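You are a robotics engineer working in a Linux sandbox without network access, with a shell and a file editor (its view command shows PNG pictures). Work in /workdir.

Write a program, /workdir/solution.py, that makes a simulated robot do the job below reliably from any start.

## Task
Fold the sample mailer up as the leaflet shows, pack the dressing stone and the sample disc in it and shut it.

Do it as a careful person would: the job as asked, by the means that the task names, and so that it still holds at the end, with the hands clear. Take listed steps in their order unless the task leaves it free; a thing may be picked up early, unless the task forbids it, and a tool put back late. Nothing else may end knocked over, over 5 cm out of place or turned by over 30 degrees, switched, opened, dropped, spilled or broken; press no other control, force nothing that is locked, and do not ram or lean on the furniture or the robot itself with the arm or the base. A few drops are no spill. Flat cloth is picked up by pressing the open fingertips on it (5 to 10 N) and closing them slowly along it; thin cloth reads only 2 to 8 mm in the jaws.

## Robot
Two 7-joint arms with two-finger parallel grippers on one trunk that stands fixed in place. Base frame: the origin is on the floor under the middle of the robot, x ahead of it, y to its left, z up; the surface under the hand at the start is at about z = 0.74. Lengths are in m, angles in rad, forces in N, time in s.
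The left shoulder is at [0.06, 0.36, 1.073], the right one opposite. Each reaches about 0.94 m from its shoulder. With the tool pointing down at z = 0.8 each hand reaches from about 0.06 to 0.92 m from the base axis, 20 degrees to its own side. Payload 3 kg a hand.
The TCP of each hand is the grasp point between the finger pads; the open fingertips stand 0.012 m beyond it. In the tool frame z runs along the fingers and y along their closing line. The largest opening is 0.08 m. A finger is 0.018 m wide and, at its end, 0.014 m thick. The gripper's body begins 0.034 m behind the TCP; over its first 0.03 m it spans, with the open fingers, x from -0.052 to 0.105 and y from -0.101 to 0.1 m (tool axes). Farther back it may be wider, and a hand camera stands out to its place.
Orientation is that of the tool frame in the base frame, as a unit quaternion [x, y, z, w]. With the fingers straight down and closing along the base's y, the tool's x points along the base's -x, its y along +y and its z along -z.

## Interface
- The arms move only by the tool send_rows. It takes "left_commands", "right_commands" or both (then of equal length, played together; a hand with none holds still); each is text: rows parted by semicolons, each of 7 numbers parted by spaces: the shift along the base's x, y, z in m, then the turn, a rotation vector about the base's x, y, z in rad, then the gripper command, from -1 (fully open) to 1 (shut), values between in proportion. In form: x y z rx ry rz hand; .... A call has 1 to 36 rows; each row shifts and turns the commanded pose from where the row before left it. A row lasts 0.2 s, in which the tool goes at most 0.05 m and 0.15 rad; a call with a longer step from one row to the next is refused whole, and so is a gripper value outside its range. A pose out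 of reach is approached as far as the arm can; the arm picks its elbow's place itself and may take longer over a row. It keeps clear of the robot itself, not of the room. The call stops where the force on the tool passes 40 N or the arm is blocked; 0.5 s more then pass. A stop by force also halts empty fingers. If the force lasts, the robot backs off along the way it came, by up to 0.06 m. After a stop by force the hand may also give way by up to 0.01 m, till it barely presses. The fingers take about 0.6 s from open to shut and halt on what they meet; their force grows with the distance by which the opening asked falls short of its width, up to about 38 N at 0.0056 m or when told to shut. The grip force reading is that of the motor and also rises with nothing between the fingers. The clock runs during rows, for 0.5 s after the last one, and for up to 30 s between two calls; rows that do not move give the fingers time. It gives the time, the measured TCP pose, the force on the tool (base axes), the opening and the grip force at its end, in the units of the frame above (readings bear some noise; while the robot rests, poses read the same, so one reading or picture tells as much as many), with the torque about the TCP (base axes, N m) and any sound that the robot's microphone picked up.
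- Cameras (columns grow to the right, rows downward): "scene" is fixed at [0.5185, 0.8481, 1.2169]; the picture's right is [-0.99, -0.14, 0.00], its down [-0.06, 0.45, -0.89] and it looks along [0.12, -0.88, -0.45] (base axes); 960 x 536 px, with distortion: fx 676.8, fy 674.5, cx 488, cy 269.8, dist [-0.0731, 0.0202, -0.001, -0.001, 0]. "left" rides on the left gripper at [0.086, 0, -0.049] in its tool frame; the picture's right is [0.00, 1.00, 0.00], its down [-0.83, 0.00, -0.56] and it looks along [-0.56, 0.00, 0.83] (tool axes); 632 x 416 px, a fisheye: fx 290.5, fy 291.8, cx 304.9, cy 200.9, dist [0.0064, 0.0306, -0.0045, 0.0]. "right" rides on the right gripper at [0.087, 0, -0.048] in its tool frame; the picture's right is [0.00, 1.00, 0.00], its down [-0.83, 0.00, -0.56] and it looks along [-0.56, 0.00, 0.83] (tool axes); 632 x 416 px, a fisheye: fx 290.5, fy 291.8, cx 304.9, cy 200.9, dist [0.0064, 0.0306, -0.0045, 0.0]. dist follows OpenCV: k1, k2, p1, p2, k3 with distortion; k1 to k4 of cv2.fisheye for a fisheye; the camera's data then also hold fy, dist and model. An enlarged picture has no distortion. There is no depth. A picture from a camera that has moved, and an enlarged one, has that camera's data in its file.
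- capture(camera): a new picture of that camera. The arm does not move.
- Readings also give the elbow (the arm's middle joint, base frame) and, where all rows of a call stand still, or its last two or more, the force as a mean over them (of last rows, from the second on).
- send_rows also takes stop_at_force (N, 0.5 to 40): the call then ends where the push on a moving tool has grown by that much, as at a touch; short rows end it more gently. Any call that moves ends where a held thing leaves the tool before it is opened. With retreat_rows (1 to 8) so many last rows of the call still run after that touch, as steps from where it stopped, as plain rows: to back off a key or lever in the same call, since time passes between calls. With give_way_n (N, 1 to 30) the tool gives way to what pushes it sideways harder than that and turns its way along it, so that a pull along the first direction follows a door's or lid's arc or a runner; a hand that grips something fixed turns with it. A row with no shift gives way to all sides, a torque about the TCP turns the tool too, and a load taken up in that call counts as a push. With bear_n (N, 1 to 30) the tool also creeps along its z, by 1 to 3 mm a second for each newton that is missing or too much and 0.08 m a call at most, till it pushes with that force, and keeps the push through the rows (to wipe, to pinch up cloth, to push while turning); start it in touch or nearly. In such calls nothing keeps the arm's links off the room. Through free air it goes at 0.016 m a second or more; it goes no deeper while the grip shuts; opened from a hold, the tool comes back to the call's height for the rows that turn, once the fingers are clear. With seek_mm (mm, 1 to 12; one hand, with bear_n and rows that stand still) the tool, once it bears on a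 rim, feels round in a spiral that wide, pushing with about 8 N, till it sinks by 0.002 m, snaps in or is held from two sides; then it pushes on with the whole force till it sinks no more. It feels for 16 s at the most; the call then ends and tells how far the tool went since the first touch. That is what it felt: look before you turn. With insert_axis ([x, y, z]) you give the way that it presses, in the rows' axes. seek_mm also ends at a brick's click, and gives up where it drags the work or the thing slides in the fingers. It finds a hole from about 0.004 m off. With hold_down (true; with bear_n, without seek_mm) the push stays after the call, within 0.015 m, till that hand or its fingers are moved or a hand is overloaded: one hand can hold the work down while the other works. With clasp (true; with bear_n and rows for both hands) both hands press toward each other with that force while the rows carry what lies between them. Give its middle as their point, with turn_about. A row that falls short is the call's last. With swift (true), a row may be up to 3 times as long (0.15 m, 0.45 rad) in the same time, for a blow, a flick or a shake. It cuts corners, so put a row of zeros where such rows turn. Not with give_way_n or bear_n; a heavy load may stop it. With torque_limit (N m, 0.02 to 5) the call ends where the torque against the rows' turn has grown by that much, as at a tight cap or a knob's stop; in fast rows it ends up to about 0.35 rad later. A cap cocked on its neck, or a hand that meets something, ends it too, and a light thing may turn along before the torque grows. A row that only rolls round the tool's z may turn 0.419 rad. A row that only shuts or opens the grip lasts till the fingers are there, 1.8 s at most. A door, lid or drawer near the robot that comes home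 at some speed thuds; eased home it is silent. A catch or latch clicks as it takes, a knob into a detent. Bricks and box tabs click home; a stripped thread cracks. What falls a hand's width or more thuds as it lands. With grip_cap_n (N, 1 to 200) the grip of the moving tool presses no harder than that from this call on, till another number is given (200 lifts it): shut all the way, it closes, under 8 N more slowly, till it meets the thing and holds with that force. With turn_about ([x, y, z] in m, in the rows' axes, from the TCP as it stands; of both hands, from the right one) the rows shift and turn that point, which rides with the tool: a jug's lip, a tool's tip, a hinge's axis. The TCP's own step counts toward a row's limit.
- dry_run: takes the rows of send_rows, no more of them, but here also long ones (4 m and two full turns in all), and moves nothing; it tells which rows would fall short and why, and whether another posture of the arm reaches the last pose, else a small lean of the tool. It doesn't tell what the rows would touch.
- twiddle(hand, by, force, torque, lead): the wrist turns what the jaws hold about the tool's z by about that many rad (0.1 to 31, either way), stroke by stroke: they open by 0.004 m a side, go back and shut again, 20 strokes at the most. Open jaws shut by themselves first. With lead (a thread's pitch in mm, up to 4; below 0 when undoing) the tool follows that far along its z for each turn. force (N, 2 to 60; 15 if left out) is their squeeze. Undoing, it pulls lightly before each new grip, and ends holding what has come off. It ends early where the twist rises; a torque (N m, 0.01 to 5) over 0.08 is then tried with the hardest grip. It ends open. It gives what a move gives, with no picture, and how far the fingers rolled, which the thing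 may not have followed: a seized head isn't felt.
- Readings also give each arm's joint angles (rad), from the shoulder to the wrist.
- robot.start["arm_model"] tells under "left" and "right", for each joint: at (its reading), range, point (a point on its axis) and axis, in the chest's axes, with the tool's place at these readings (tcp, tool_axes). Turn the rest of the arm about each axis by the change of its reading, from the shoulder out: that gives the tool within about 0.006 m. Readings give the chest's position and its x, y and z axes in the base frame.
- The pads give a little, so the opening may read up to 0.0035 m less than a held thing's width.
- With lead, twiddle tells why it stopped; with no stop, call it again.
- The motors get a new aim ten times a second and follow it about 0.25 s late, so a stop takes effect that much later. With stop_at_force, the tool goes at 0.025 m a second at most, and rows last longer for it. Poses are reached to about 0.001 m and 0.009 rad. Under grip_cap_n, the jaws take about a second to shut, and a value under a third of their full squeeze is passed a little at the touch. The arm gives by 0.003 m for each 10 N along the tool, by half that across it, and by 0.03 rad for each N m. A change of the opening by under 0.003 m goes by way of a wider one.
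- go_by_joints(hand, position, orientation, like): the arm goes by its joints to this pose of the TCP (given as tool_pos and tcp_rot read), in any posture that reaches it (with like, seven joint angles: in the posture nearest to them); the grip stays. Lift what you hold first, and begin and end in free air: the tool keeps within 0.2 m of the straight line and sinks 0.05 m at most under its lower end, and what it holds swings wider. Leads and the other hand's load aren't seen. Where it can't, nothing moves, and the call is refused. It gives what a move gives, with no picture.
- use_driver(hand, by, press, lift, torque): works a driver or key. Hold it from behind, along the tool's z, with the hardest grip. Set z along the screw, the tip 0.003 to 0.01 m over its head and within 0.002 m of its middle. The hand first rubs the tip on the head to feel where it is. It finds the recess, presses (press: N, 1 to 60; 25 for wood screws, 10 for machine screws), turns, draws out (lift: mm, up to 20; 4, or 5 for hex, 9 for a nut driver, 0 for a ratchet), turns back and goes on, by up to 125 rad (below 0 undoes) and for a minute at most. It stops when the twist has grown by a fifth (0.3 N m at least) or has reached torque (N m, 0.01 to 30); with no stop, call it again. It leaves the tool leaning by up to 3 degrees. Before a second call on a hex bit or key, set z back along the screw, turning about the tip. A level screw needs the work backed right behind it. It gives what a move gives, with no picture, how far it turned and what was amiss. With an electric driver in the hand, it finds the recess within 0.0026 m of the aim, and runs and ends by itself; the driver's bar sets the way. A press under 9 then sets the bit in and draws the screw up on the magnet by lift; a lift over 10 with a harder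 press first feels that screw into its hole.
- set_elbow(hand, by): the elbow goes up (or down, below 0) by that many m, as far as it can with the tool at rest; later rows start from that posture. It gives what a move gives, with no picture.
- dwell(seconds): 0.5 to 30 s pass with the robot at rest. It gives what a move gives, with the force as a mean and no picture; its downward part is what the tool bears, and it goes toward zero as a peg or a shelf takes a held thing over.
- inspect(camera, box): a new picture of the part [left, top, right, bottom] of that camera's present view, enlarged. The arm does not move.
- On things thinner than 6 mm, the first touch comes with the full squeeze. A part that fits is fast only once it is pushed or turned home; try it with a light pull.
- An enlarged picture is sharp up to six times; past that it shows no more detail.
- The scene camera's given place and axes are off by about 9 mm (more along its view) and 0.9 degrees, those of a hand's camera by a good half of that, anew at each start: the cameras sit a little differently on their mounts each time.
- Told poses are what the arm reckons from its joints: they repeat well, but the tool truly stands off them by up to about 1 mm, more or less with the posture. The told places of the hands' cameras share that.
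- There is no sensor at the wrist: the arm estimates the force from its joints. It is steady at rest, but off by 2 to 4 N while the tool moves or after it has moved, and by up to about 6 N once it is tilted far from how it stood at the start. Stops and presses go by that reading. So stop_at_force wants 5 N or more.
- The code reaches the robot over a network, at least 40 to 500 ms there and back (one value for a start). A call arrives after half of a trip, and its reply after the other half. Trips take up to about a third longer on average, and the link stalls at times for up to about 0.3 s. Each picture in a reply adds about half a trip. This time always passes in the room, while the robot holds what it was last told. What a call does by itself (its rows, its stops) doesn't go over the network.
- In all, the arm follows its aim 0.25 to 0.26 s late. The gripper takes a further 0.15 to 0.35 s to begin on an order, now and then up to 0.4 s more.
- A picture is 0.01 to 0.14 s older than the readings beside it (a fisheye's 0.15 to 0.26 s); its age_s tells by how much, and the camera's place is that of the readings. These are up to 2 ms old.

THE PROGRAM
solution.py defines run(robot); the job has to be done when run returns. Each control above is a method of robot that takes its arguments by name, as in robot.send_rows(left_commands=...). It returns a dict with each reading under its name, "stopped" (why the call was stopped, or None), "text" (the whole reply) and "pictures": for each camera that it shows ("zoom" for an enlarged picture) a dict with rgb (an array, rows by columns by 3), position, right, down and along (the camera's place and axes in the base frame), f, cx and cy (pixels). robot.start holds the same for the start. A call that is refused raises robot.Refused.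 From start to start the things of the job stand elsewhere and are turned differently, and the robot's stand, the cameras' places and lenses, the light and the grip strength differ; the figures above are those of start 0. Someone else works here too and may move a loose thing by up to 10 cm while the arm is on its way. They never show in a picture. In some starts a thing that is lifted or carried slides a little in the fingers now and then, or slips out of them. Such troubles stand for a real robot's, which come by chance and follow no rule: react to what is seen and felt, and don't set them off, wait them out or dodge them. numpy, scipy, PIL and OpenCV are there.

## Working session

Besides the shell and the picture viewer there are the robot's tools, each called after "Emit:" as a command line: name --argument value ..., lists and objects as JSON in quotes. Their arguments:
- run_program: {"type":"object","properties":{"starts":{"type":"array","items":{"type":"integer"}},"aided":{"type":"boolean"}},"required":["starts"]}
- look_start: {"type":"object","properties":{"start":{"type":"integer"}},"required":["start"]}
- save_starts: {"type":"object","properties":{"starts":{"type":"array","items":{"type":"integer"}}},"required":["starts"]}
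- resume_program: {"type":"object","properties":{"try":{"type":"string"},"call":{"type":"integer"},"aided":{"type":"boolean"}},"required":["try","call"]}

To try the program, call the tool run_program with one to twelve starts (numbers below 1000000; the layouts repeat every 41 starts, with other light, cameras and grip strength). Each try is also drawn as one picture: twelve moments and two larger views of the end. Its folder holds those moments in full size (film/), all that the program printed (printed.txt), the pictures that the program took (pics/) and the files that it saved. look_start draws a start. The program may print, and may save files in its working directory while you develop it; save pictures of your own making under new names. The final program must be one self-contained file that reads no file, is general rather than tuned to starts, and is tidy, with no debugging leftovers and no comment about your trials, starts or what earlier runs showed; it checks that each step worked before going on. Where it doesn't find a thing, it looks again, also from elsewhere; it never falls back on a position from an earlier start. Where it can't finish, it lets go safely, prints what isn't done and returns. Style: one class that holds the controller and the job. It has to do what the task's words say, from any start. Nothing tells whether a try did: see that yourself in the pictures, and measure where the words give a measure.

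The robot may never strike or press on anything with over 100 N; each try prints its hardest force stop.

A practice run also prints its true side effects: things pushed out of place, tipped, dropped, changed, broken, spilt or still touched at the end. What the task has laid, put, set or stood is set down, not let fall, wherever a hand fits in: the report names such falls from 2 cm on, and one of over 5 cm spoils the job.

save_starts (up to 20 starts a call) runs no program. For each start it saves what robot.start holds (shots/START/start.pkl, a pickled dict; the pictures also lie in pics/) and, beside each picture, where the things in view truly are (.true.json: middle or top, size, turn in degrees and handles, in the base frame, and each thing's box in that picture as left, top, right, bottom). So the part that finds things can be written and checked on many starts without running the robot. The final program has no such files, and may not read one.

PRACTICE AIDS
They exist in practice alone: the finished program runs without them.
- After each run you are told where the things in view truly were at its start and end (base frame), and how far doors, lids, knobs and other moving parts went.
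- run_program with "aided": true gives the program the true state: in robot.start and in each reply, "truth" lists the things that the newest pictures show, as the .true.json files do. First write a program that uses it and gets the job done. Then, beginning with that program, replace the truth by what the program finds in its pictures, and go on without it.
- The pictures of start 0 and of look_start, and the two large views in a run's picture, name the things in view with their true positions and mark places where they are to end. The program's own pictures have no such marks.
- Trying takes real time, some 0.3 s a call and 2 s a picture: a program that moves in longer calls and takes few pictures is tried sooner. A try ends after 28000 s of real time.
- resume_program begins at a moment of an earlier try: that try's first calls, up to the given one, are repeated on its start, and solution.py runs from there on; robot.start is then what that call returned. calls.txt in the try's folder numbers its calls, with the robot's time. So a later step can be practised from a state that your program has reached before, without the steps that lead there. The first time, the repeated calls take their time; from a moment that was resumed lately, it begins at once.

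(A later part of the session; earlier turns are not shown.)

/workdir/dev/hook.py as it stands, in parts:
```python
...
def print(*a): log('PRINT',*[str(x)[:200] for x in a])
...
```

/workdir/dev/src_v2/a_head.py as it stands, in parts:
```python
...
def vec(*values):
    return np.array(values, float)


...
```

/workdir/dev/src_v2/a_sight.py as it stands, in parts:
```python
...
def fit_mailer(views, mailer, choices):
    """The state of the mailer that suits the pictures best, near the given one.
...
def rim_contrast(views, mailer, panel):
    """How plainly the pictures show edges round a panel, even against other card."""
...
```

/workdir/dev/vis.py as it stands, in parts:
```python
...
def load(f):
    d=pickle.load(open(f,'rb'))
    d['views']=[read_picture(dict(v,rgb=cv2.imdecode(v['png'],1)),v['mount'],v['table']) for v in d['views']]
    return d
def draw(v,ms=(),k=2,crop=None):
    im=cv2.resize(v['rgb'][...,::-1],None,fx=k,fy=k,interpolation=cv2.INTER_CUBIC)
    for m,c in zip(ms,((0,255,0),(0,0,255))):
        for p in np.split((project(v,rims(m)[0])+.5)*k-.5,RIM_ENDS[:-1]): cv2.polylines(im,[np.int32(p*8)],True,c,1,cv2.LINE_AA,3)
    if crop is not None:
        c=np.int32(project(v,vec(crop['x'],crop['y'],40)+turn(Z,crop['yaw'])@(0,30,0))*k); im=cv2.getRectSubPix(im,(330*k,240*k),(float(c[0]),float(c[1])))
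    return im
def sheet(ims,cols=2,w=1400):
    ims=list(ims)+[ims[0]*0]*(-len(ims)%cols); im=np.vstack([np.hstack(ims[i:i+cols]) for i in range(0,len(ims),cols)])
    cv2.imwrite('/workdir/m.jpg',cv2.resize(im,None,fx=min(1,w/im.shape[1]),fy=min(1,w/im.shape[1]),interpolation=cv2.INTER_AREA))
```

```bash
cd /workdir && cat src/e_items.py src/f_shut.py src/g_run.py; cat mk.sh final.sh lg.sh seg.sh dev/vis.py; ls runs | tail -12; ls dev
```

```text
    # ------------------------------------------------------------------ the stone and the disc

    def over_item(self, name, place, heading):
        """The pose that grips an item lying at this place, with the camera about on this side."""
        heading = wrap(place[2], heading, 180) if name == "stone" else heading
        return vec(*place[:2], TIP + 5, heading, 0, 0, 60 if name == "stone" else OPEN)

    def pick(self, name):
        """Looks at an item from just above it, grips it and lifts it off the table."""
        hand = ITEM_HAND[name]
        for _ in range(4):
            expected = self.over_item(name, self.items[name], 125 * OUTWARD[hand])
            self.fly({hand: raised(expected, 50)})
            if not self.spot(name, self.pictures([hand]), expected):
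                self.search(name)
                continue
            grasp = self.over_item(name, self.items[name], expected[3])
            if np.abs(grasp - expected)[:4].max() < 10:
                break
        else:
            raise Setback(f"the {name} was not where it had been seen")
        self.move({hand: [raised(grasp, height) for height in (35, 22, 16, 11, 7, 3, 0)]})
        if self.grip(hand, 0) < 12:
            raise Setback(f"the fingers missed the {name}")
        self.carried = name
        self.move({hand: raised(self.aim[hand], 15)}, step=8)

    def drop_off(self):
        hand = ITEM_HAND[self.carried]
        self.carried = None
        self.grip(hand, self.measured(hand)[6] + 5.5)
        self.move({hand: raised(self.aim[hand], 70)}, step=15)

    def set_down(self, place):
        """Takes the carried item to a place on the table."""
        hand = ITEM_HAND[self.carried]
        if self.measured(hand)[6] < 12:
            self.carried = None
            raise Setback("the item slipped out of the fingers")
        self.move({hand: np.r_[place[:2], self.aim[hand][2:]]}, step=25)
        self.move({hand: np.r_[place[:2], TIP + 6, self.aim[hand][3:]]}, step=6)
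        self.items[self.carried][:2] = place[:2]
        self.drop_off()

    def parking(self, name, spare=0.0):
        """The place nearest to an item that is clear of the work."""
        stages = [{**self.mailer, "x": x, "y": y, "yaw": yaw} for x, y, yaw in self.plan_slide()[0][::4]]
        swept = np.vstack([rims(stage)[0][::3, :2] for stage in stages])
        outward = MAP[..., 1] * OUTWARD[ITEM_HAND[name]]
        places = MAP[(self.room > 50 + spare) & (outward > 435 + spare) & (outward < 640 - spare)
                     & (MAP[..., 0] < 700 - spare)][:, :2]
        for place in places[np.argsort(np.linalg.norm(places - self.items[name][:2], axis=1))]:
            if np.linalg.norm(swept - place, axis=1).min() > 80 + spare:
                return place
        raise Setback(f"there is no room for the {name} beside the work")

    def parked(self, name):
        return name in self.items and np.linalg.norm(self.parking(name) - self.items[name][:2]) < 2 * CELL

    def park(self):
        """Puts the items aside, out of the way of the folding."""
        for name, hand in ITEM_HAND.items():
            if name not in self.items:
                self.search(name)
            if not self.parked(name):
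                self.rest(OTHER[hand])
                self.pick(name)
                self.set_down(self.parking(name, 20))

    def pack(self, name):
        """Lays an item in the box, clear of where the wings and the tuck flap go."""
        hand = ITEM_HAND[name]
        gap = np.linalg.norm(rims(self.mailer)[0][:, :2] - self.items[name][:2], axis=1).min()
        if gap < 115:
            self.drag(OTHER[hand], self.in_base((OUTWARD[hand] * (135 - gap), 0, 0))[:2], -90)
            self.look()
        if name == "stone":
            self.hold_for(hand)
            goal = self.at((25, 2, 20.5), (37, 0, 0), 0)
        else:
            self.release(*HANDS)
            self.look()
            self.rest(OTHER[hand])
            self.side = 1
            goal = self.at((-27, 20, 21.5), (270, 0, 0), 0)
        self.pick(name)
        beside = np.r_[goal[0], goal[1] + 185 * OUTWARD[hand], self.aim[hand][2], goal[3:]]
        self.move({hand: [beside, np.r_[beside[:2], goal[2] + 60, goal[3:]], raised(goal, 60)]}, step=30)
        self.move({hand: goal}, step=7)
        self.drop_off()

    def packed(self, name):
        """Looks for the item in the box, and then on the table."""
        middle = self.in_base((0, 0, 20))
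        if not self.spot(name, self.view_from({ITEM_HAND[name]: middle}, 100, 72, 290), middle, base=3):
            self.search(name)
        self.rest(ITEM_HAND[name])
        return (np.abs(self.in_mailer(self.items[name])) < (80, 50)).all()

    # ------------------------------------------------------------------ the lid

    def lid_slope(self):
        """0 with the lid laid back level, 90 with it upright, 180 with it shut."""
        return self.mailer["back"] + self.mailer["lid"]

    def on_lid(self, slope, u, along, above=0.0):
        """The point that far along the lid from its hinge and above its inner side, with the lid at this slope."""
        hinge = vec(u, 54 + 61 * cos(self.mailer["back"]), 1.5 + 61 * sin(self.mailer["back"]))
        return hinge + turn(X, slope) @ (0, along, above)

    def open_lid(self):
        """Takes the lid by its tuck flap and lays it back, which creases the flap too."""
        def astride(slope, bend, width=0):
            point = self.on_lid(slope, 35, 104.6 + 32 * cos(bend), 32 * sin(bend))
            return self.at(point, (0, 0, 90 - slope - bend), width, (0, 0, 0))

        self.hold_for("right")
        slope, bend = self.lid_slope(), self.mailer["tuck"]
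        self.reach_in("right", astride(slope, bend, 64), back=50)
        self.pinch("right")
        self.mailer["back"] = 83
        self.move({"right": [astride(slope, a) for a in steps(bend, max(bend, 25), 4)]
                   + [astride(a, np.interp(a, (-22, slope), (112, max(bend, 25)))) for a in steps(slope, -22, 5)]})
        self.wait(6)
        self.move({"right": [astride(a, np.interp(a, (-22, 14), (112, 68))) for a in steps(-22, 14, 7)]})
        self.let_go("right")
        self.mailer.update(back=85, lid=-64, tuck=64)

    def fold_wing(self, hand):
        """Bends a wing of the laid-back lid up, then presses it far past square, so that it stays about square."""
        def astride(angle, width=0):
            tool = tool_angles(turn(X, slope) @ tool_axes(270, 90 - angle, 0))
            return self.at(self.on_lid(slope, 82 + 36 * cos(angle), 66, 36 * sin(angle)), tool, width, (0, 0, 0))

        def push(angle):
            angles = {"back": 83, "lid": np.interp(angle, (95, 145), (slope, -34)) - 83, "right wing": angle}
            return self.behind("right wing", (122, 188), angles, (270, np.interp(angle, (50, 100), (42, 25)), 0))

        self.hold_for(hand)
        slope, start = self.lid_slope(), max(self.mailer[hand + " wing"], 26)
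        self.reach_in(hand, astride(start, 66), 150, 45)
        self.pinch(hand)
        self.move({hand: [astride(a) for a in (*steps(start, 105, 7), *steps(98, 60, 7))]})
        self.grip(hand, OPEN)
        self.move({hand: [push(a) for a in (*steps(55, 100, 9), *steps(105, 147 if start < 70 else 156, 4))]}, step=12)
        self.wait(5)
        self.move({hand: [push(a) for a in steps(140, 72, 8)]})
        self.move({hand: self.shifted(hand, (0, 0, 20), back=45)}, step=25)

    def press_rim(self):
        self.side = 1
        self.press_on("left", "rim", self.at((-92.5, -25, 62.5), (180, -50, 0), 0, (8.5, 0, TIP)), 7)

    def raise_lid(self):
        """Swings the lid over the box till its wings are inside."""
        def push(slope, u=None):
            depth, lean = blend([(45, 73, 58), (90, 66, 55)], slope)
            return self.against(self.on_lid(slope, (u or depth) + 5, 84, -1.5), turn(X, slope) @ -Z, (0, lean, 0), 1, 0)

        self.release(*HANDS)
        self.look()
        self.press_rim()
        start = self.lid_slope() - 8
        self.fly({"right": push(start, 110)})
        self.move({"right": push(start)}, step=12)
        self.move({"right": [push(a) for a in steps(start, 156, 5)]})
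        self.wait(4)
        self.move({"right": [push(a) for a in steps(150, 102, 7)] + [push(102, 130)]}, step=20)
        self.mailer.update(back=90, lid=18)

    def tuck_in(self):
        """Straddles the ridge between lid and tuck flap, steers the flap into the box and presses the lid shut."""
        width = 52

        def astride(slope, bend, down):
            front = self.on_lid(slope, 0, 104.6 + down * cos(bend) + 1.5 * sin(bend), down * sin(bend) - 1.5 * cos(bend))
            roll = slope - 180 + np.arcsin((down * sin(bend) - 1.5 * cos(bend) + 1.5) / width) / RAD
            return self.at(front, (0, 0, -roll), width, (0, width / 2, TIP))

        def follow(stages):
            self.move({"right": [astride(*stage) for first, last in zip(stages, stages[1:])
                                 for stage in np.linspace(first, last, 7)[1:]]})

        self.press_rim()
        slope, bend = self.lid_slope(), self.mailer["tuck"]
        bending = [(slope - 5, bend, 41), (max(slope, 120), bend, 41), (max(slope, 130), 88, 42),
                   (max(slope, 139), 108, 42), (149, 110, 40), (156, 108, 30), (158, 106, 26)]
        shutting = [bending[-1], (165, 98, 14), (173, 92, 4), (180, 90, -1.5), (181.7, 90, -1.5)]
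        if slope < 155:
            self.reach_in("right", astride(*bending[0]), back=40)
            follow(bending)
        else:
            shutting = [(slope - 3, 90, -1.5), (slope / 2 + 90, 90, -1.5), *shutting[-2:]]
            self.reach_in("right", astride(*shutting[0]), back=30)
        self.release("left")
        follow(shutting)
        self.wait(12)
        self.move({"right": raised(self.aim["right"], 15)}, step=3)
        self.mailer.update(lid=90, tuck=90)

    # ------------------------------------------------------------------ the whole job

    def plan(self):
        """The steps: what each is for, what does it, the states it may leave, and the test that it worked."""
        def past(angle, *panels):
            return lambda: all(self.mailer[panel] > angle for panel in panels)

        yield "survey the table", self.survey, None, lambda: self.room is not None
        yield "put the items aside", self.park, [], lambda: all(map(self.parked, ITEM_HAND))
        yield "lay the blank across", self.lay_across, [], self.lies_across
        yield "crease the walls", self.crease_walls, [TIPPED, span("front", 0, 68)], past(25, "front")
        yield "raise the front wall", self.raise_front, [TIPPED, span("front", 20, 100)], past(76, "front")
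        yield "raise the back wall", self.raise_back, [TIPPED], past(78, "back")
        yield ("turn the mailer to face the robot",
               lambda: self.drag(self.facing("back")[0], self.bench["box"], -90), [],
               lambda: abs(wrap(self.mailer["yaw"] + 90)) < 8 and abs(self.in_mailer(self.bench["box"])).max() < 25)
        for hand in ("right", "left"):
            ears = [hand + " back ear", hand + " front ear"]
            yield f"fold the {hand} ears in", partial(self.fold_ears, hand), [BACK, *ears], past(76, *ears)
        yield "stand the back wall up", partial(self.stand_back, "left"), [BACK], past(81, "back")
        for hand in ("left", "right"):
            yield f"roll the {hand} side over", partial(self.roll_side, hand), None, partial(self.side_latched, hand)
        lid = [{"lid": a, "tuck": b} for a in range(-80, 65, 8) for b in (0, 30, 52, 64)]
        yield "lay the lid back", self.open_lid, [lid], lambda: self.lid_slope() < 35 and self.mailer["tuck"] > 45
        for name in ITEM_HAND:
            yield f"pack the {name}", partial(self.pack, name), [], partial(self.packed, name)
        for hand in HANDS:
            wing = hand + " wing"
            yield f"fold the {wing} in", partial(self.fold_wing, hand), [wing], past(81, wing)
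        yield "raise the lid", self.raise_lid, [span("lid", -80, 60)], lambda: self.lid_slope() > 95
        shut = [{"lid": a, "tuck": 90 + (90 - a) / 3} for a in range(66, 93, 3)]
        yield "shut the lid", self.tuck_in, [lid + shut], lambda: self.lid_slope() > 176

    def attempt(self, action):
        """Runs an action. After a setback it takes the hands away and returns None."""
        try:
            return bool(action())
        except Setback as setback:
            print("Setback:", setback)
            self.withdraw()
            return None

    def carry_out(self, action, choices, worked):
        """Does a step, and does it again while the pictures show that it has not worked."""
        def check():
            if choices is not None:
                self.look(*choices)
            return worked()

        for _ in range(5):
            self.attempt(action)
            done = self.attempt(check)
            if done is None:
                done = self.attempt(check)
            if done is not False:
                return bool(done)
        return False

    def run(self):
        plan = list(self.plan())
        while plan and self.carry_out(*plan[0][1:]):
            plan.pop(0)
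        self.attempt(lambda: self.release(*HANDS))
        self.attempt(lambda: self.rest(*HANDS))
        print("Not done: " + "; ".join(step[0] for step in plan) if plan else "The mailer is folded, packed and shut.")


#!/bin/bash
# usage: mk.sh [runs/X/Scall_step.pkl] <<< "python body using j"   (dev build)
cd /workdir; (cat src/*.py dev/hook.py; echo "def run(robot):"; echo "    global TRUTH"; echo "    j=Dev(Spy(robot))"
[ -n "$1" ] && python3 -c "
import sys,re,pickle,numpy as np
f='$1'; c,i=re.findall(r'S(\d+)_(\d+)',f)[0]; d=pickle.load(open(f,'rb'))
if int(i)>2: d['room']=np.ones((2,2))
print('    j.restore(%r,%s,%s)'%(pickle.dumps(d).hex(),i,c))"
echo "    try:"; sed 's/^/        /'; echo "    except Exception: log('CRASH',traceback.format_exc()[-900:])") > solution.py; python3 -m py_compile solution.py
#!/bin/bash
cd /workdir; (cat src/*.py; echo "def run(robot):"; echo "    MailerJob(robot).run()") > solution.py; python3 -m py_compile solution.py; wc -l solution.py
#!/bin/bash
# usage: lg.sh [grep pattern]  - key lines of the newest run's logs
cd /workdir; date +%T; n=$(ls -d runs/* | tail -1 | cut -c6-8)
for d in runs/${n}_*; do echo "== $d"; grep -E "${1:-LOOK|PRINT|CRASH|TEXT|OFF|LOWELB|Error|File}" $d/log.txt | cut -c1-260; tail -4 $d/printed.txt; done
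#!/bin/bash
# usage: seg.sh run_start from to  (step numbers)
sed -n "/STEP $2/,/STEP $3/p" /workdir/runs/$1/log.txt | grep -v "fly t=[0-9]*$" | grep -v "File\|PRINT" | sed -E 's/(act|check)\.[a-z_]*\.?//; s/ +/ /g' | cut -c1-${4:-160}
"offline access to saved looks"
import sys,glob,pickle,time
exec(''.join(open(f).read() for f in sorted(glob.glob('/workdir/src/*.py'))))
np.set_printoptions(precision=1,suppress=True,linewidth=200)
def load(f):
    d=pickle.load(open(f,'rb'))
    d['views']=[read_picture(dict(v,rgb=cv2.imdecode(v['png'],1)),v['mount'],v['table']) for v in d['views']]
    return d
def draw(v,ms=(),k=2,crop=None):
    im=cv2.resize(v['rgb'][...,::-1],None,fx=k,fy=k,interpolation=cv2.INTER_CUBIC)
    for m,c in zip(ms,((0,255,0),(0,0,255))):
        for p in np.split((project(v,rims(m)[0])+.5)*k-.5,RIM_ENDS[:-1]): cv2.polylines(im,[np.int32(p*8)],True,c,1,cv2.LINE_AA,3)
    if crop is not None:
        c=np.int32(project(v,vec(crop['x'],crop['y'],40)+turn(Z,crop['yaw'])@(0,30,0))*k); im=cv2.getRectSubPix(im,(330*k,240*k),(float(c[0]),float(c[1])))
    return im
def sheet(ims,cols=2,w=1400):
    ims=list(ims)+[ims[0]*0]*(-len(ims)%cols); im=np.vstack([np.hstack(ims[i:i+cols]) for i in range(0,len(ims),cols)])
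    cv2.imwrite('/workdir/m.jpg',cv2.resize(im,None,fx=min(1,w/im.shape[1]),fy=min(1,w/im.shape[1]),interpolation=cv2.INTER_AREA))
052_start16
053_start15
053_start16
054_start16
054_start17
054_start18
055_start17
055_start18
056_start15
056_start18
056_start24
056_start32
arm.py
d_fold_old1.py
e1.py
e2.py
e3.py
e4.py
e5.py
e6.py
e7.py
fake.py
hook.py
hook_v1.py
layouts.pkl
lib.py
model.py
off.py
opt2.py
opt3.py
opt4.py
opt_ear.py
rect.py
src_v1
src_v2
sub.py
survey.py
top.py
vis.py
```

```bash
cd /workdir && cat dev/hook.py; ls runs/056_start15 | head -80; ls runs/056_start*/L*_18*; ls pics | head; ls start0/pics
```

```text
import pickle,builtins,sys,time,traceback
np.set_printoptions(precision=1,suppress=True,linewidth=200)
def log(*a):
    with open('log.txt','a') as f: builtins.print(*a,file=f)
def print(*a): log('PRINT',*[str(x)[:200] for x in a])
NAMES={'front wall':'front','back wall':'back','lid':'lid','tuck flap':'tuck'}
for w_ in HANDS:
    for a_,b_ in(('front ear',)*2,('back ear',)*2,('outer wall','outer'),('wall top','top'),('inner wall','inner'),('lid wing','wing')): NAMES[w_+' '+a_]=w_+' '+b_
def short(n): return n if ' ' not in n else n[0].upper()+''.join(w[0] for w in n.split()[1:])
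TRUTH=False
class Spy:
    def __init__(s,r): s.r=r; s.start=r.start; s.Refused=r.Refused; s.T={}; s.q={}; s.n=0; s.fresh={}; s.job=None; s.told={}; s.take(r.start)
    def take(s,r):
        if r.get('truth'):
            s.fresh={t['name'].replace('sample mailer ','').replace('sample ','').replace('dressing ',''):t for t in r['truth']}; s.T.update(s.fresh)
            for n,t in s.fresh.items():
                if n in NAMES: s.q[NAMES[n]]=t['now']
    def truth(s):
        if 'mailer' not in s.T: return None
        q=dict(s.q,floor=s.T['mailer']['tilt'] if s.T['mailer']['tilt']>4 else 0); T=fold(q); a=[];b=[]
        known=lambda p: p=='floor' or p in q and known(PANELS[p][0])
        for n,t in s.fresh.items():
            if n in NAMES and known(PANELS[NAMES[n]][0]): R,d=T[NAMES[n]]; a.append(R@PANELS[NAMES[n]][1]+d); b.append(t['pivot'])
        if len(a)<3: return None
        a=np.array(a)[:,:2]@(1,1j); b=1000*np.array(b)[:,:2]@(1,1j)
        for _ in range(6):
            r=((b-b.mean())*np.conj(a-a.mean())).sum(); r/=abs(r); o=b.mean()-r*a.mean(); e=abs(b-o-r*a)
            if e.max()<2 or len(a)<4: break
            a,b=a[e<e.max()],b[e<e.max()]
        return dict(q,x=o.real,y=o.imag,yaw=np.angle(r)/RAD)
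    def diff(s,m):
        t=s.truth()
        return f" d={(turn(Z,-m['yaw'])@(t['x']-m['x'],t['y']-m['y'],0))[:2]} {wrap(t['yaw']-m['yaw']):.1f}" if t else ''
    def __getattr__(s,name):
        def call(**kw):
            r=getattr(s.r,name)(**kw); s.n+=1; s.take(r); return r
        return call
def where():
    f=sys._getframe(2); o=[]
    while f and f.f_code.co_name not in('attempt','run'):
        if f.f_code.co_name[0]!='<' and f.f_code.co_name!='move' and f.f_code.co_name not in o[-1:]: o.append(f.f_code.co_name)
        f=f.f_back
    return '.'.join(o[::-1])
class Dev(MailerJob):
    views=(); k=0
    def send(s,paths):
        try: return MailerJob.send(s,paths)
        finally:
            R=s.robot; w=where(); o=f"#{R.n} {w} t={s.reading['t']:.0f}"
            for n,a in R.q.items():
                if abs(a-R.told.get(n,0))>1.5: o+=f" {short(n)}={a:.0f}"; R.told[n]=a
            if not w.endswith('fly'):
                o+=R.diff(s.mailer)+(f" tilt{R.T['mailer']['tilt']}" if R.T.get('mailer',{}).get('tilt') else '')
                for h in HANDS:
                    F=turn(Z,-s.mailer['yaw'])@s.reading[h+'_ft_force']
                    if np.linalg.norm(F)>6.5: o+=f" |{h[0]} e={turn(Z,-s.mailer['yaw'])@s.give(h)} F={np.round(F).astype(int)}"
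                    if abs(s.measured(h)[6]-s.aim[h][6])>1: o+=f" {h[0]}w={s.measured(h)[6]:.1f}"
            for h in HANDS:
                if s.reading[h+'_elbow'][2]<0.95: o+=f" LOWELBOW {h} {s.reading[h+'_elbow']}"
                e=np.abs(s.measured(h)-s.aim[h])[:6].max()
                if e>4 and h not in s.holds and np.linalg.norm(s.reading[h+'_ft_force'])<7: o+=f" OFF {h} {s.aim[h]} {(s.measured(h)-s.aim[h])[:6]} {s.reading[h+'_joint angles']}"
            ex=[l[:200] for l in s.reading['text'].split('\n') if not l.startswith(('left_','right_','chest','t:','left joints','right joints','stops so'))]
            log(o,*(['TEXT',ex] if ex else []))
            with open('joints.txt','a') as f:
                for h in paths: builtins.print(f"#{R.n} {w} {h[0]}",np.round(s.aim[h]).astype(int),np.round(s.reading[h+'_joint angles'],1),file=f)
    def pictures(s,hands):
        v=MailerJob.pictures(s,hands); s.views=[*s.views,*v]; return v
    def dump(s,tag,**d):
        s.k+=1
        V=[{**{k:x for k,x in v.items() if k not in('card','tint','rgb','light')},'png':cv2.imencode('.png',v['rgb'])[1]} for v in s.views]; s.views=()
        pickle.dump(dict(d,views=V,truth=s.robot.truth(),T=dict(s.robot.T),tag=tag),open(f'L{s.k:02d}_{tag}.pkl','wb'))
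    def report(s,tag):
        t=s.robot.truth(); m=s.mailer
        log(f"LOOK{s.k} {tag} #{s.robot.n} {vec(m['x'],m['y'],m['yaw'])}"+s.robot.diff(m),*[f"{short(n)}={m[n]:.0f}"+(f"/{t[n]:.0f}" if t and n in t else '') for n in PANELS if abs(m[n]-s.before[n])>3 or t and abs(m[n]-t.get(n,m[n]))>(3 if 'ear' not in n else 8)])
        if TRUTH and t: s.mailer={**m,**t}
    def survey(s):
        s.before=dict(s.mailer)
        try: return MailerJob.survey(s)
        finally: s.dump('survey'); s.report('survey'); log(s.mounts,s.bench,s.items,{n:(s.robot.T[n]['centre'],s.robot.T[n]['yaw']) for n in ITEM_HAND if n in s.robot.T})
    def look(s,*choices):
        if s.views: s.dump('other',before=dict(s.mailer))
        s.before=dict(s.mailer)
        try: MailerJob.look(s,*choices)
        except Setback as e:
            if not TRUTH or 'not found' not in str(e): raise
            log('LOOKFAIL')
        finally:
            fit=misfit(s.views[-2:],s.mailer) if s.views else -1
            s.dump(s.tag,before=s.before,choices=choices,after=dict(s.mailer)); s.report(s.tag+' %.3f'%fit)
    def spot(s,name,views,around=None,reach=80,base=0.):
        ok=MailerJob.spot(s,name,views,around,reach,base); t=s.robot.T.get(name)
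        log('SPOT',name,ok,s.items.get(name),t and (t['centre'],t['yaw']))
        if len(views)==1: s.dump('spot',name=name,around=around,base=base)
        return ok
    first=0; last=99
    def plan(s):
        for i,p in enumerate(MailerJob.plan(s)):
            def act(p=p,i=i):
                s.tag='%02d'%i+''.join(w for w in p[0].split() if w!='the')[:14]; log('STEP',s.tag,'#%d'%s.robot.n)
                pickle.dump({k:v for k,v in s.__dict__.items() if k not in('robot','reading','views','first','last')}|{'q':s.robot.q},open(f'S{s.robot.n+s.base}_{i}.pkl','wb'))
                s.tries=getattr(s,'tries',[])+[i]
                if s.tries.count(i)>s.limit: raise SystemError('dev limit')
                return p[1]()
            if s.first<=i<=s.last: yield (p[0],act,*p[2:])
    base=0; limit=9
    def restore(s,hexed,first,base):
        d=pickle.loads(bytes.fromhex(hexed)); s.robot.q={**d.pop('q'),**s.robot.q}; d.pop('tries',0); s.__dict__.update(d); s.first=first; s.base=base; s.k=0
L01_survey.pkl
L02_spot.pkl
L03_spot.pkl
L04_01putitemsaside.pkl
L05_other.pkl
L06_02layblankacross.pkl
L07_03creasewalls.pkl
L08_03creasewalls.pkl
L09_04raisefrontwall.pkl
L10_05raisebackwall.pkl
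L11_06turnmailertofa.pkl
L12_07foldrightearsi.pkl
L13_08foldleftearsin.pkl
L14_09standbackwallu.pkl
L15_10rollleftsideov.pkl
L16_11rollrightsideo.pkl
L17_12laylidback.pkl
L18_spot.pkl
L19_13packstone.pkl
L20_spot.pkl
L21_14packdisc.pkl
L22_spot.pkl
L23_14packdisc.pkl
L24_spot.pkl
L25_15foldleftwingin.pkl
L26_16foldrightwingi.pkl
L27_17raiselid.pkl
L28_17raiselid.pkl
L29_18shutlid.pkl
L30_18shutlid.pkl
S0_0.pkl
S105_5.pkl
S122_6.pkl
S134_7.pkl
S156_8.pkl
S16_1.pkl
S181_9.pkl
S191_10.pkl
S220_11.pkl
S252_12.pkl
S267_13.pkl
S288_14.pkl
S314_15.pkl
S334_16.pkl
S357_17.pkl
S379_18.pkl
S392_18.pkl
S407_18.pkl
S42_2.pkl
S56_3.pkl
S90_4.pkl
calls.txt
film
film.png
joints.txt
log.txt
pics
printed.txt
solution.py
runs/056_start15/L29_18shutlid.pkl
runs/056_start15/L30_18shutlid.pkl
runs/056_start18/L29_18shutlid.pkl
runs/056_start18/L30_18shutlid.pkl
runs/056_start24/L29_18shutlid.pkl
runs/056_start24/L30_18shutlid.pkl
runs/056_start32/L38_18shutlid.pkl
runs/056_start32/L39_18shutlid.pkl
000_left.json
000_left.png
000_right.json
000_right.png
000_scene.json
000_scene.png
```

View /workdir/start0/pics/000_scene.png

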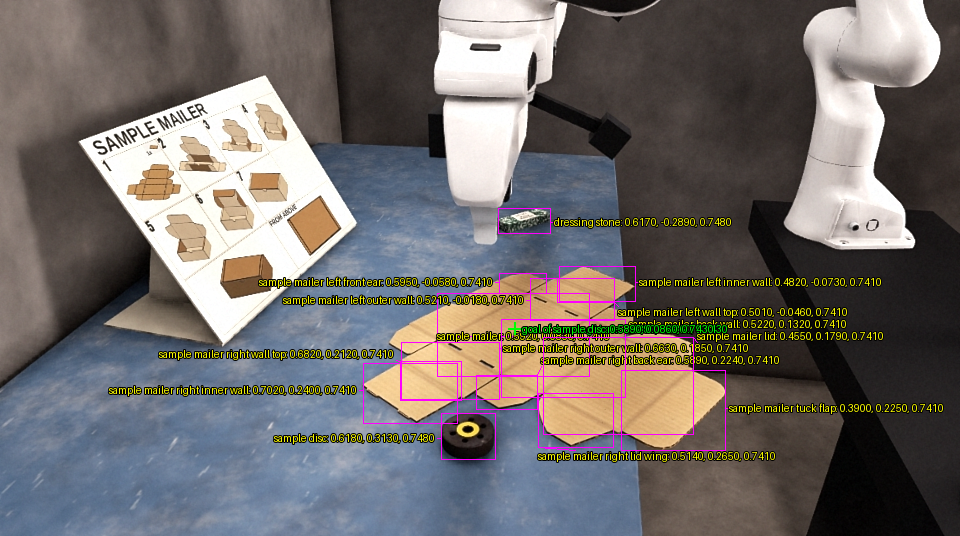

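```bash
cd /workdir && cat > /tmp/t1.py <<'E'
exec(open('/workdir/dev/vis.py').read())
ims=[]
for f in sorted(glob.glob('runs/056_start*/L*_18*.pkl')):
    d=load(f); m=d['after']; t=d['truth']
    print(f,len(d['views']),'truth lid',t and t['lid'],'back',t and t['back'],'fit',round(m['lid']),round(m['back']), t and vec(m['x']-t['x'],m['y']-t['y'],m['yaw']-t['yaw']))
    m=fit_mailer(d['views'],{**m,'lid':90,'tuck':90,'back':90},[])
    print('   refit',round(m['lid']),round(m['back']),round(m['front']), t and vec(m['x']-t['x'],m['y']-t['y'],m['yaw']-t['yaw']))
    print('   ',np.array([100*rim_contrast(d['views'],{**m,'lid':a},'lid') for a in range(66,100,2)]).round())
    if 'L29' in f or 'L38' in f: ims+= [draw(v,[],k=3,crop=m) for v in d['views'][:1]]
sheet(ims)
E
python3 /tmp/t1.py; ./seg.sh 056_start15 18 99 200
```

```text
runs/056_start15/L29_18shutlid.pkl 2 truth lid 90.0 back 91.2 fit 82 92 [-0.1 -0.9 -0.3]
   refit 90 92 88 [-0.  -0.9 -0.3]
    [50. 51. 52. 52. 55. 57. 61. 71. 81. 88. 93. 95. 95. 95. 92. 88. 86.]
runs/056_start15/L30_18shutlid.pkl 2 truth lid 90.3 back 91.2 fit 82 92 [ 0.  -0.8 -0.3]
   refit 90 92 88 [ 0.  -0.7 -0.4]
    [50. 51. 53. 53. 54. 56. 61. 71. 80. 88. 93. 95. 95. 95. 93. 89. 86.]
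runs/056_start18/L29_18shutlid.pkl 2 truth lid 90.8 back 91.1 fit 81 91 [-1.4  1.  -0.2]
   refit 90 91 87 [-1.4  1.  -0.2]
    [53. 53. 55. 58. 60. 63. 67. 77. 85. 91. 93. 94. 94. 95. 94. 90. 87.]
runs/056_start18/L30_18shutlid.pkl 2 truth lid 90.9 back 91.1 fit 81 91 [-1.4  1.1 -0.2]
   refit 90 91 88 [-1.3  1.2 -0.2]
    [53. 54. 56. 58. 60. 62. 67. 75. 84. 90. 93. 93. 94. 95. 94. 89. 86.]
runs/056_start24/L29_18shutlid.pkl 2 truth lid 89.5 back 91.2 fit 81 92 [ 1.  -0.1 -0.3]
   refit 90 92 88 [ 1.  -0.1 -0.3]
    [50. 51. 52. 54. 54. 56. 61. 71. 82. 90. 94. 95. 95. 94. 90. 86. 83.]
runs/056_start24/L30_18shutlid.pkl 2 truth lid 90.3 back 91.2 fit 81 92 [ 1.3 -0.1 -0.2]
   refit 90 92 88 [ 1.3 -0.  -0.3]
    [50. 51. 52. 53. 55. 57. 62. 73. 83. 90. 94. 95. 95. 95. 92. 87. 85.]
runs/056_start32/L38_18shutlid.pkl 2 truth lid 90.1 back 90.9 fit 81 91 [ 1.3  0.5 -0.1]
   refit 90 91 89 [ 1.3  0.5 -0.1]
    [50. 50. 51. 52. 52. 54. 59. 69. 79. 86. 93. 96. 96. 95. 91. 86. 83.]
runs/056_start32/L39_18shutlid.pkl 2 truth lid 90.8 back 90.9 fit 81 91 [1.1 0.3 0.1]
   refit 90 91 89 [1.1 0.4 0.1]
    [50. 50. 51. 52. 54. 55. 60. 72. 81. 87. 92. 95. 95. 95. 92. 87. 84.]
STEP 18shutlid #379
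#380 press_rim.press_on.bear_down t=781 d=[ 1.6 -0.3] -0.0 |l e=[0.8 1.7 7. ] F=[ 0 -2 15]
#382 reach_in t=784 d=[ 1.6 -0.4] -0.0 |l e=[1.1 1.8 7. ] F=[-1 -1 16]
#383 follow t=792 Lw=107 lid=65 tuck=105 d=[ 1.6 -0.1] 0.0 |l e=[0.8 1.9 7. ] F=[ 0 -1 16]
#384 release t=793 d=[ 1.6 -0.1] 0.0
#385 release t=795 Lw=97 d=[1.6 0.2] 0.2
#386 follow t=800 lid=90 tuck=90 d=[1.7 0. ] 0.2
#388 t=815 d=[1.6 0.1] 0.2
LOOK29 18shutlid 0.010 #392 [516.5 -1.7 -90.1] d=[-0.9 0.1] 0.3 lid=82/90 Lt=81/85 Li=98/94
STEP 18shutlid #392
#395 press_rim.press_on.land t=826 d=[-0.8 0.1] 0.3
#396 press_rim.press_on.bear_down t=828 d=[-0.9 0.1] 0.3 |l e=[1. 0.2 6.7] F=[-1 -5 17]
#398 reach_in t=832 d=[-0.8 0.3] 0.3 |l e=[1.5 0.7 6.6] F=[-1 -5 16]
#399 release t=833 d=[-0.8 0.3] 0.3
#400 release t=835 d=[-0.9 0.2] 0.4
#401 follow t=839 d=[-0.8 0.2] 0.3
#403 t=853 d=[-0.9 0.2] 0.4
LOOK30 18shutlid 0.010 #407 [516.7 -1.6 -90.1] d=[-0.8 -0. ] 0.3 lid=82/90 Lt=81/85 Li=98/94
STEP 18shutlid #407
CRASH Traceback (most recent call last):
 j.limit=2; j.run()
 ~~~~~^^
 while plan and self.carry_out(*plan[0][1:]):
 ~~~~~~~~~~~~~~^^^^^^^^^^^^^^
 self.attempt(action)
 ~~~~~~~~~~~~^^^^^^^^
 return bool(action())
 ~~~~~~^^
 if s.tries.count(i)>s.limit: raise SystemError('dev limit')
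 ^^^^^^^^^^^^^^^^^^^^^^^^^^^^^^
SystemError: dev limit
```

View /workdir/m.jpg

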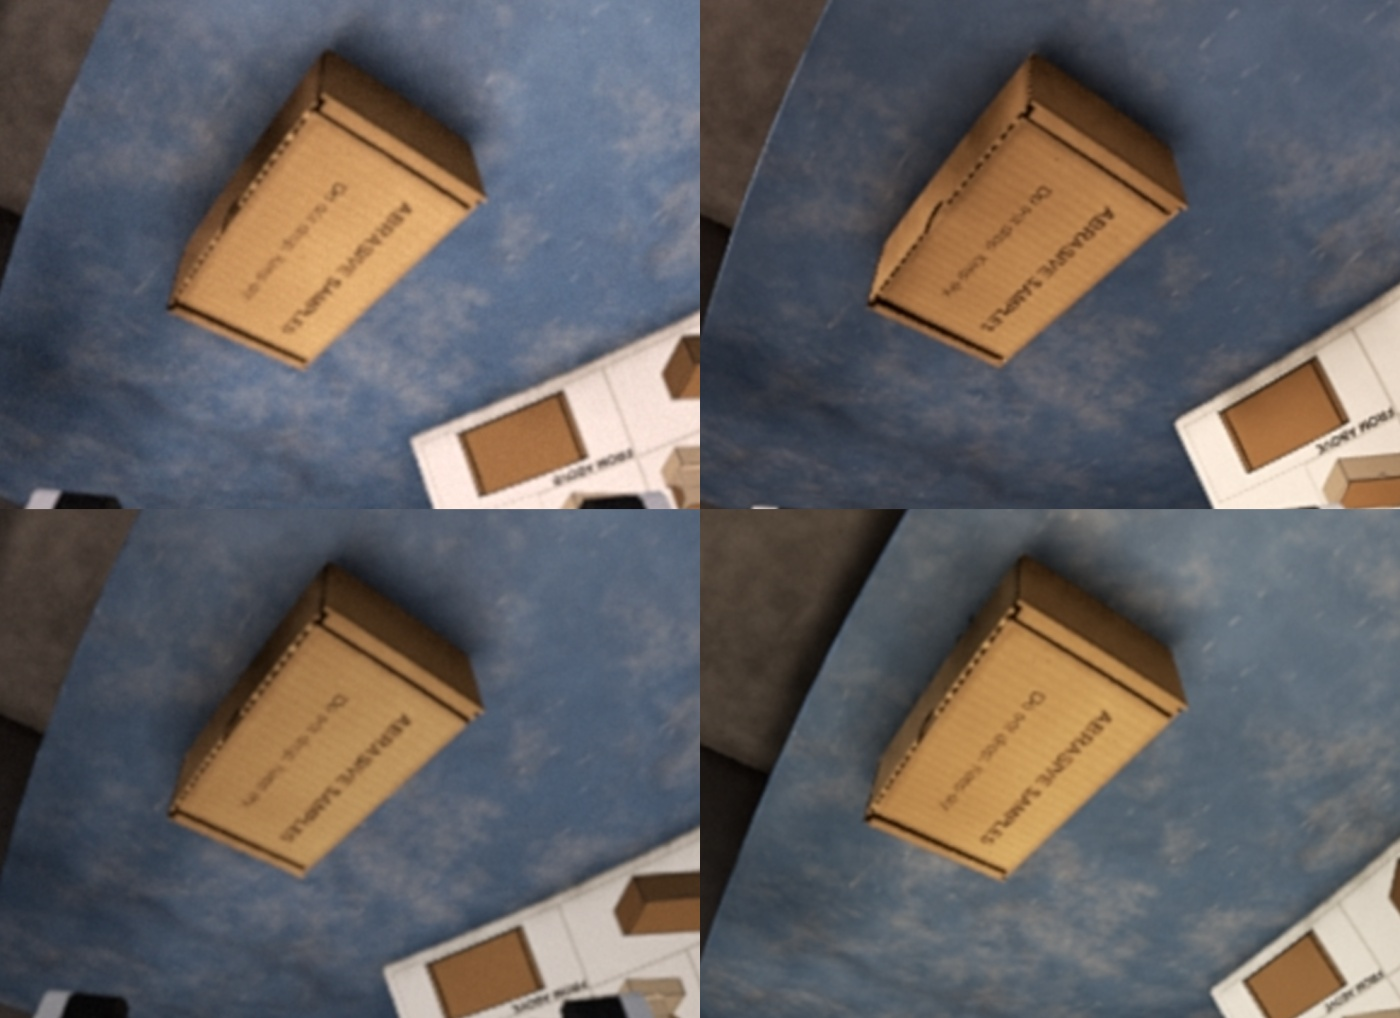

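```bash
cd /workdir && ./seg.sh 056_start32 01 03 230; grep -n "TEXT" runs/056_start*/log.txt | cut -c1-330; nproc
```

```text
STEP 01putitemsaside #16
SPOT stone True [ 772. -334. -28.] ([0.77, -0.335, 0.748], 152.0)
#21 pick t=33 d=[ 0.3 -1.1] -0.1
#22 pick.grip t=34 d=[ 0.3 -1.1] -0.1 rw=31.7
#23 pick t=35 d=[ 0.3 -1.1] -0.1 rw=31.7
#24 set_down t=37 d=[ 0.3 -1.2] -0.1 rw=31.7
#25 set_down t=38 d=[ 0.3 -1.2] -0.1 rw=31.7
#26 set_down.drop_off.grip t=40 d=[ 0.3 -1.2] -0.1
#27 set_down.drop_off t=41 d=[ 0.3 -1.2] -0.1
SPOT disc True [684. 198. 0.] ([0.684, 0.195, 0.748], 62.0)
#32 pick t=50 d=[ 0.3 -1.3] -0.1
#33 pick.grip t=52 d=[ 0.3 -1.3] -0.1 lw=55.4
#34 pick t=53 d=[ 0.3 -1.3] -0.1 lw=55.4
#35 set_down t=56 d=[ 0.2 -1.2] -0.0 lw=55.4
#36 set_down t=57 d=[ 0.2 -1.2] -0.0 lw=55.4
#37 set_down.drop_off.grip t=58 d=[ 0.2 -1.2] -0.0
#38 set_down.drop_off t=60 d=[ 0.2 -1.2] -0.0
LOOK4 01putitemsaside 0.004 #42 [ 561.9 -121.6 261.5] d=[ 0.5 -0.9] -0.2
STEP 02layblankacross #42
#48 land t=72 d=[ 0.5 -0.9] -0.2 TEXT ['stopped in row 12 (left hand): the force on the tool passed its limit at 40 N (the readings are from after the stop); the commanded pose is now the measured one']
#49 withdraw t=73 d=[ 0.5 -0.9] -0.2
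#50 withdraw t=75 d=[ 0.5 -0.9] -0.2
#51 withdraw t=76 d=[ 0.5 -0.9] -0.2
#52 withdraw t=77 d=[ 0.5 -0.9] -0.2
LOOK6 02layblankacross 0.004 #56 [ 561.9 -121.7 261.5] d=[ 0.4 -0.9] -0.1 tuck=3/-0
STEP 02layblankacross #56
#62 land t=89 d=[ 0.4 -0.9] -0.1 |r e=[-0.1 0.7 2.4] F=[ 2 -4 6]
#63 t=90 d=[ 0.4 -0.9] -0.1
#64 t=98 d=[-80.3 45.4] -48.4
#65 t=103 d=[-135.6 76.9] -80.4 TEXT ['left hand out of reach, approached as far as the arm can: row 23 (row 23: the arm is stretched; short by 0.004 m and 0.0 rad)']
#66 t=104 d=[-134.5 76.1] -80.3 TEXT ['left hand out of reach, approached as far as the arm can: row 1 (row 1: the arm is stretched; short by 0.007 m and 0.0 rad)']
#67 withdraw t=105 d=[-134.5 76.1] -80.3
#68 withdraw t=107 d=[-134.5 76.1] -80.3
#69 withdraw t=108 d=[-134.5 76.1] -80.3
#70 withdraw t=109 d=[-134.5 76.1] -80.3
LOOK8 02layblankacross 0.005 #74 [658.5 0.8 181.4] d=[1.5 0.4] -0.1 tuck=3/0
STEP 03creasewalls #74
runs/056_start15/log.txt:177:#210 act.roll_side.grip t=454 Li=95 Lt=84 d=[ 0.1 -0.8] -0.1 |l e=[0.1 0.6 3.2] F=[-3  0  7] |r e=[1.6 1.  3.2] F=[2 1 8] rw=2.9 TEXT ['heard: click, click']
runs/056_start15/log.txt:208:#243 act.roll_side t=514 Ri=99 Rt=80 d=[-1.2  1.3] 0.1 lw=2.9 |r e=[-0.9  0.4  3.7] F=[-1 -3  9] TEXT ['heard: click, click']
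runs/056_start18/log.txt:183:#216 act.roll_side t=463 Li=96 Lt=84 d=[0.9 1.1] -0.1 |l e=[0.5 1.1 5.7] F=[-1 -3 12] |r e=[0.5 0.3 3.2] F=[1 1 8] rw=2.9 TEXT ['heard: click, click']
runs/056_start18/log.txt:213:#248 act.roll_side t=522 Ri=99 Rt=81 d=[0.6 2. ] -0.0 |l e=[0.3 1.5 3.6] F=[0 3 8] lw=2.9 |r e=[0.6 0.5 4. ] F=[ 5  0 11] TEXT ['heard: click, click']
runs/056_start24/log.txt:181:#214 act.roll_side t=507 Li=93 Lt=88 d=[-0.  -1.3] -0.1 |l e=[0.4 1.4 6.2] F=[ 1 -1 11] |r e=[0.3 0.7 3. ] F=[0 2 8] rw=2.7 TEXT ['heard: click, click']
runs/056_start24/log.txt:218:#253 act.roll_side t=585 Ri=91 Rt=89 d=[-0.5  1.1] -0.1 |l e=[0.2 0.8 3.4] F=[2 0 6] lw=2.7 |r e=[0.  0.3 5.5] F=[ 1 -4 16] TEXT ['heard: click, click']
runs/056_start32/log.txt:36:#48 act.lay_across.land t=72 d=[ 0.5 -0.9] -0.2 TEXT ['stopped in row 12 (left hand): the force on the tool passed its limit at 40 N (the readings are from after the stop); the commanded pose is now the measured one']
runs/056_start32/log.txt:50:#65 act.lay_across t=103 d=[-135.6   76.9] -80.4 TEXT ['left hand out of reach, approached as far as the arm can: row 23 (row 23: the arm is stretched; short by 0.004 m and 0.0 rad)']
runs/056_start32/log.txt:51:#66 act.lay_across t=104 d=[-134.5   76.1] -80.3 TEXT ['left hand out of reach, approached as far as the arm can: row 1 (row 1: the arm is stretched; short by 0.007 m and 0.0 rad)']
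runs/056_start32/log.txt:197:#232 act.roll_side t=486 Li=97 Lt=83 d=[-0.  -1.3] -0.4 |l e=[-0.2  1.3  6.4] F=[-4 -3 13] |r e=[0.5 1.2 3.1] F=[ 1 -1  9] rw=2.9 TEXT ['heard: click, click']
runs/056_start32/log.txt:230:#267 act.roll_side t=548 Rt=84 Ri=96 d=[-0.3  2.5] 0.0 |l e=[0.  1.2 3.4] F=[ 2  1 12] lw=2.9 |r e=[-0.2  1.   5.8] F=[ 2 -3 13] TEXT ['heard: click, click']
runs/056_start32/log.txt:282:#333 act.pack t=659 d=[ 0.4 -1.4] -0.0 TEXT ['stopped in row 3 (left hand): the held thing left the tool; the commanded pose is now the measured one']
2
```

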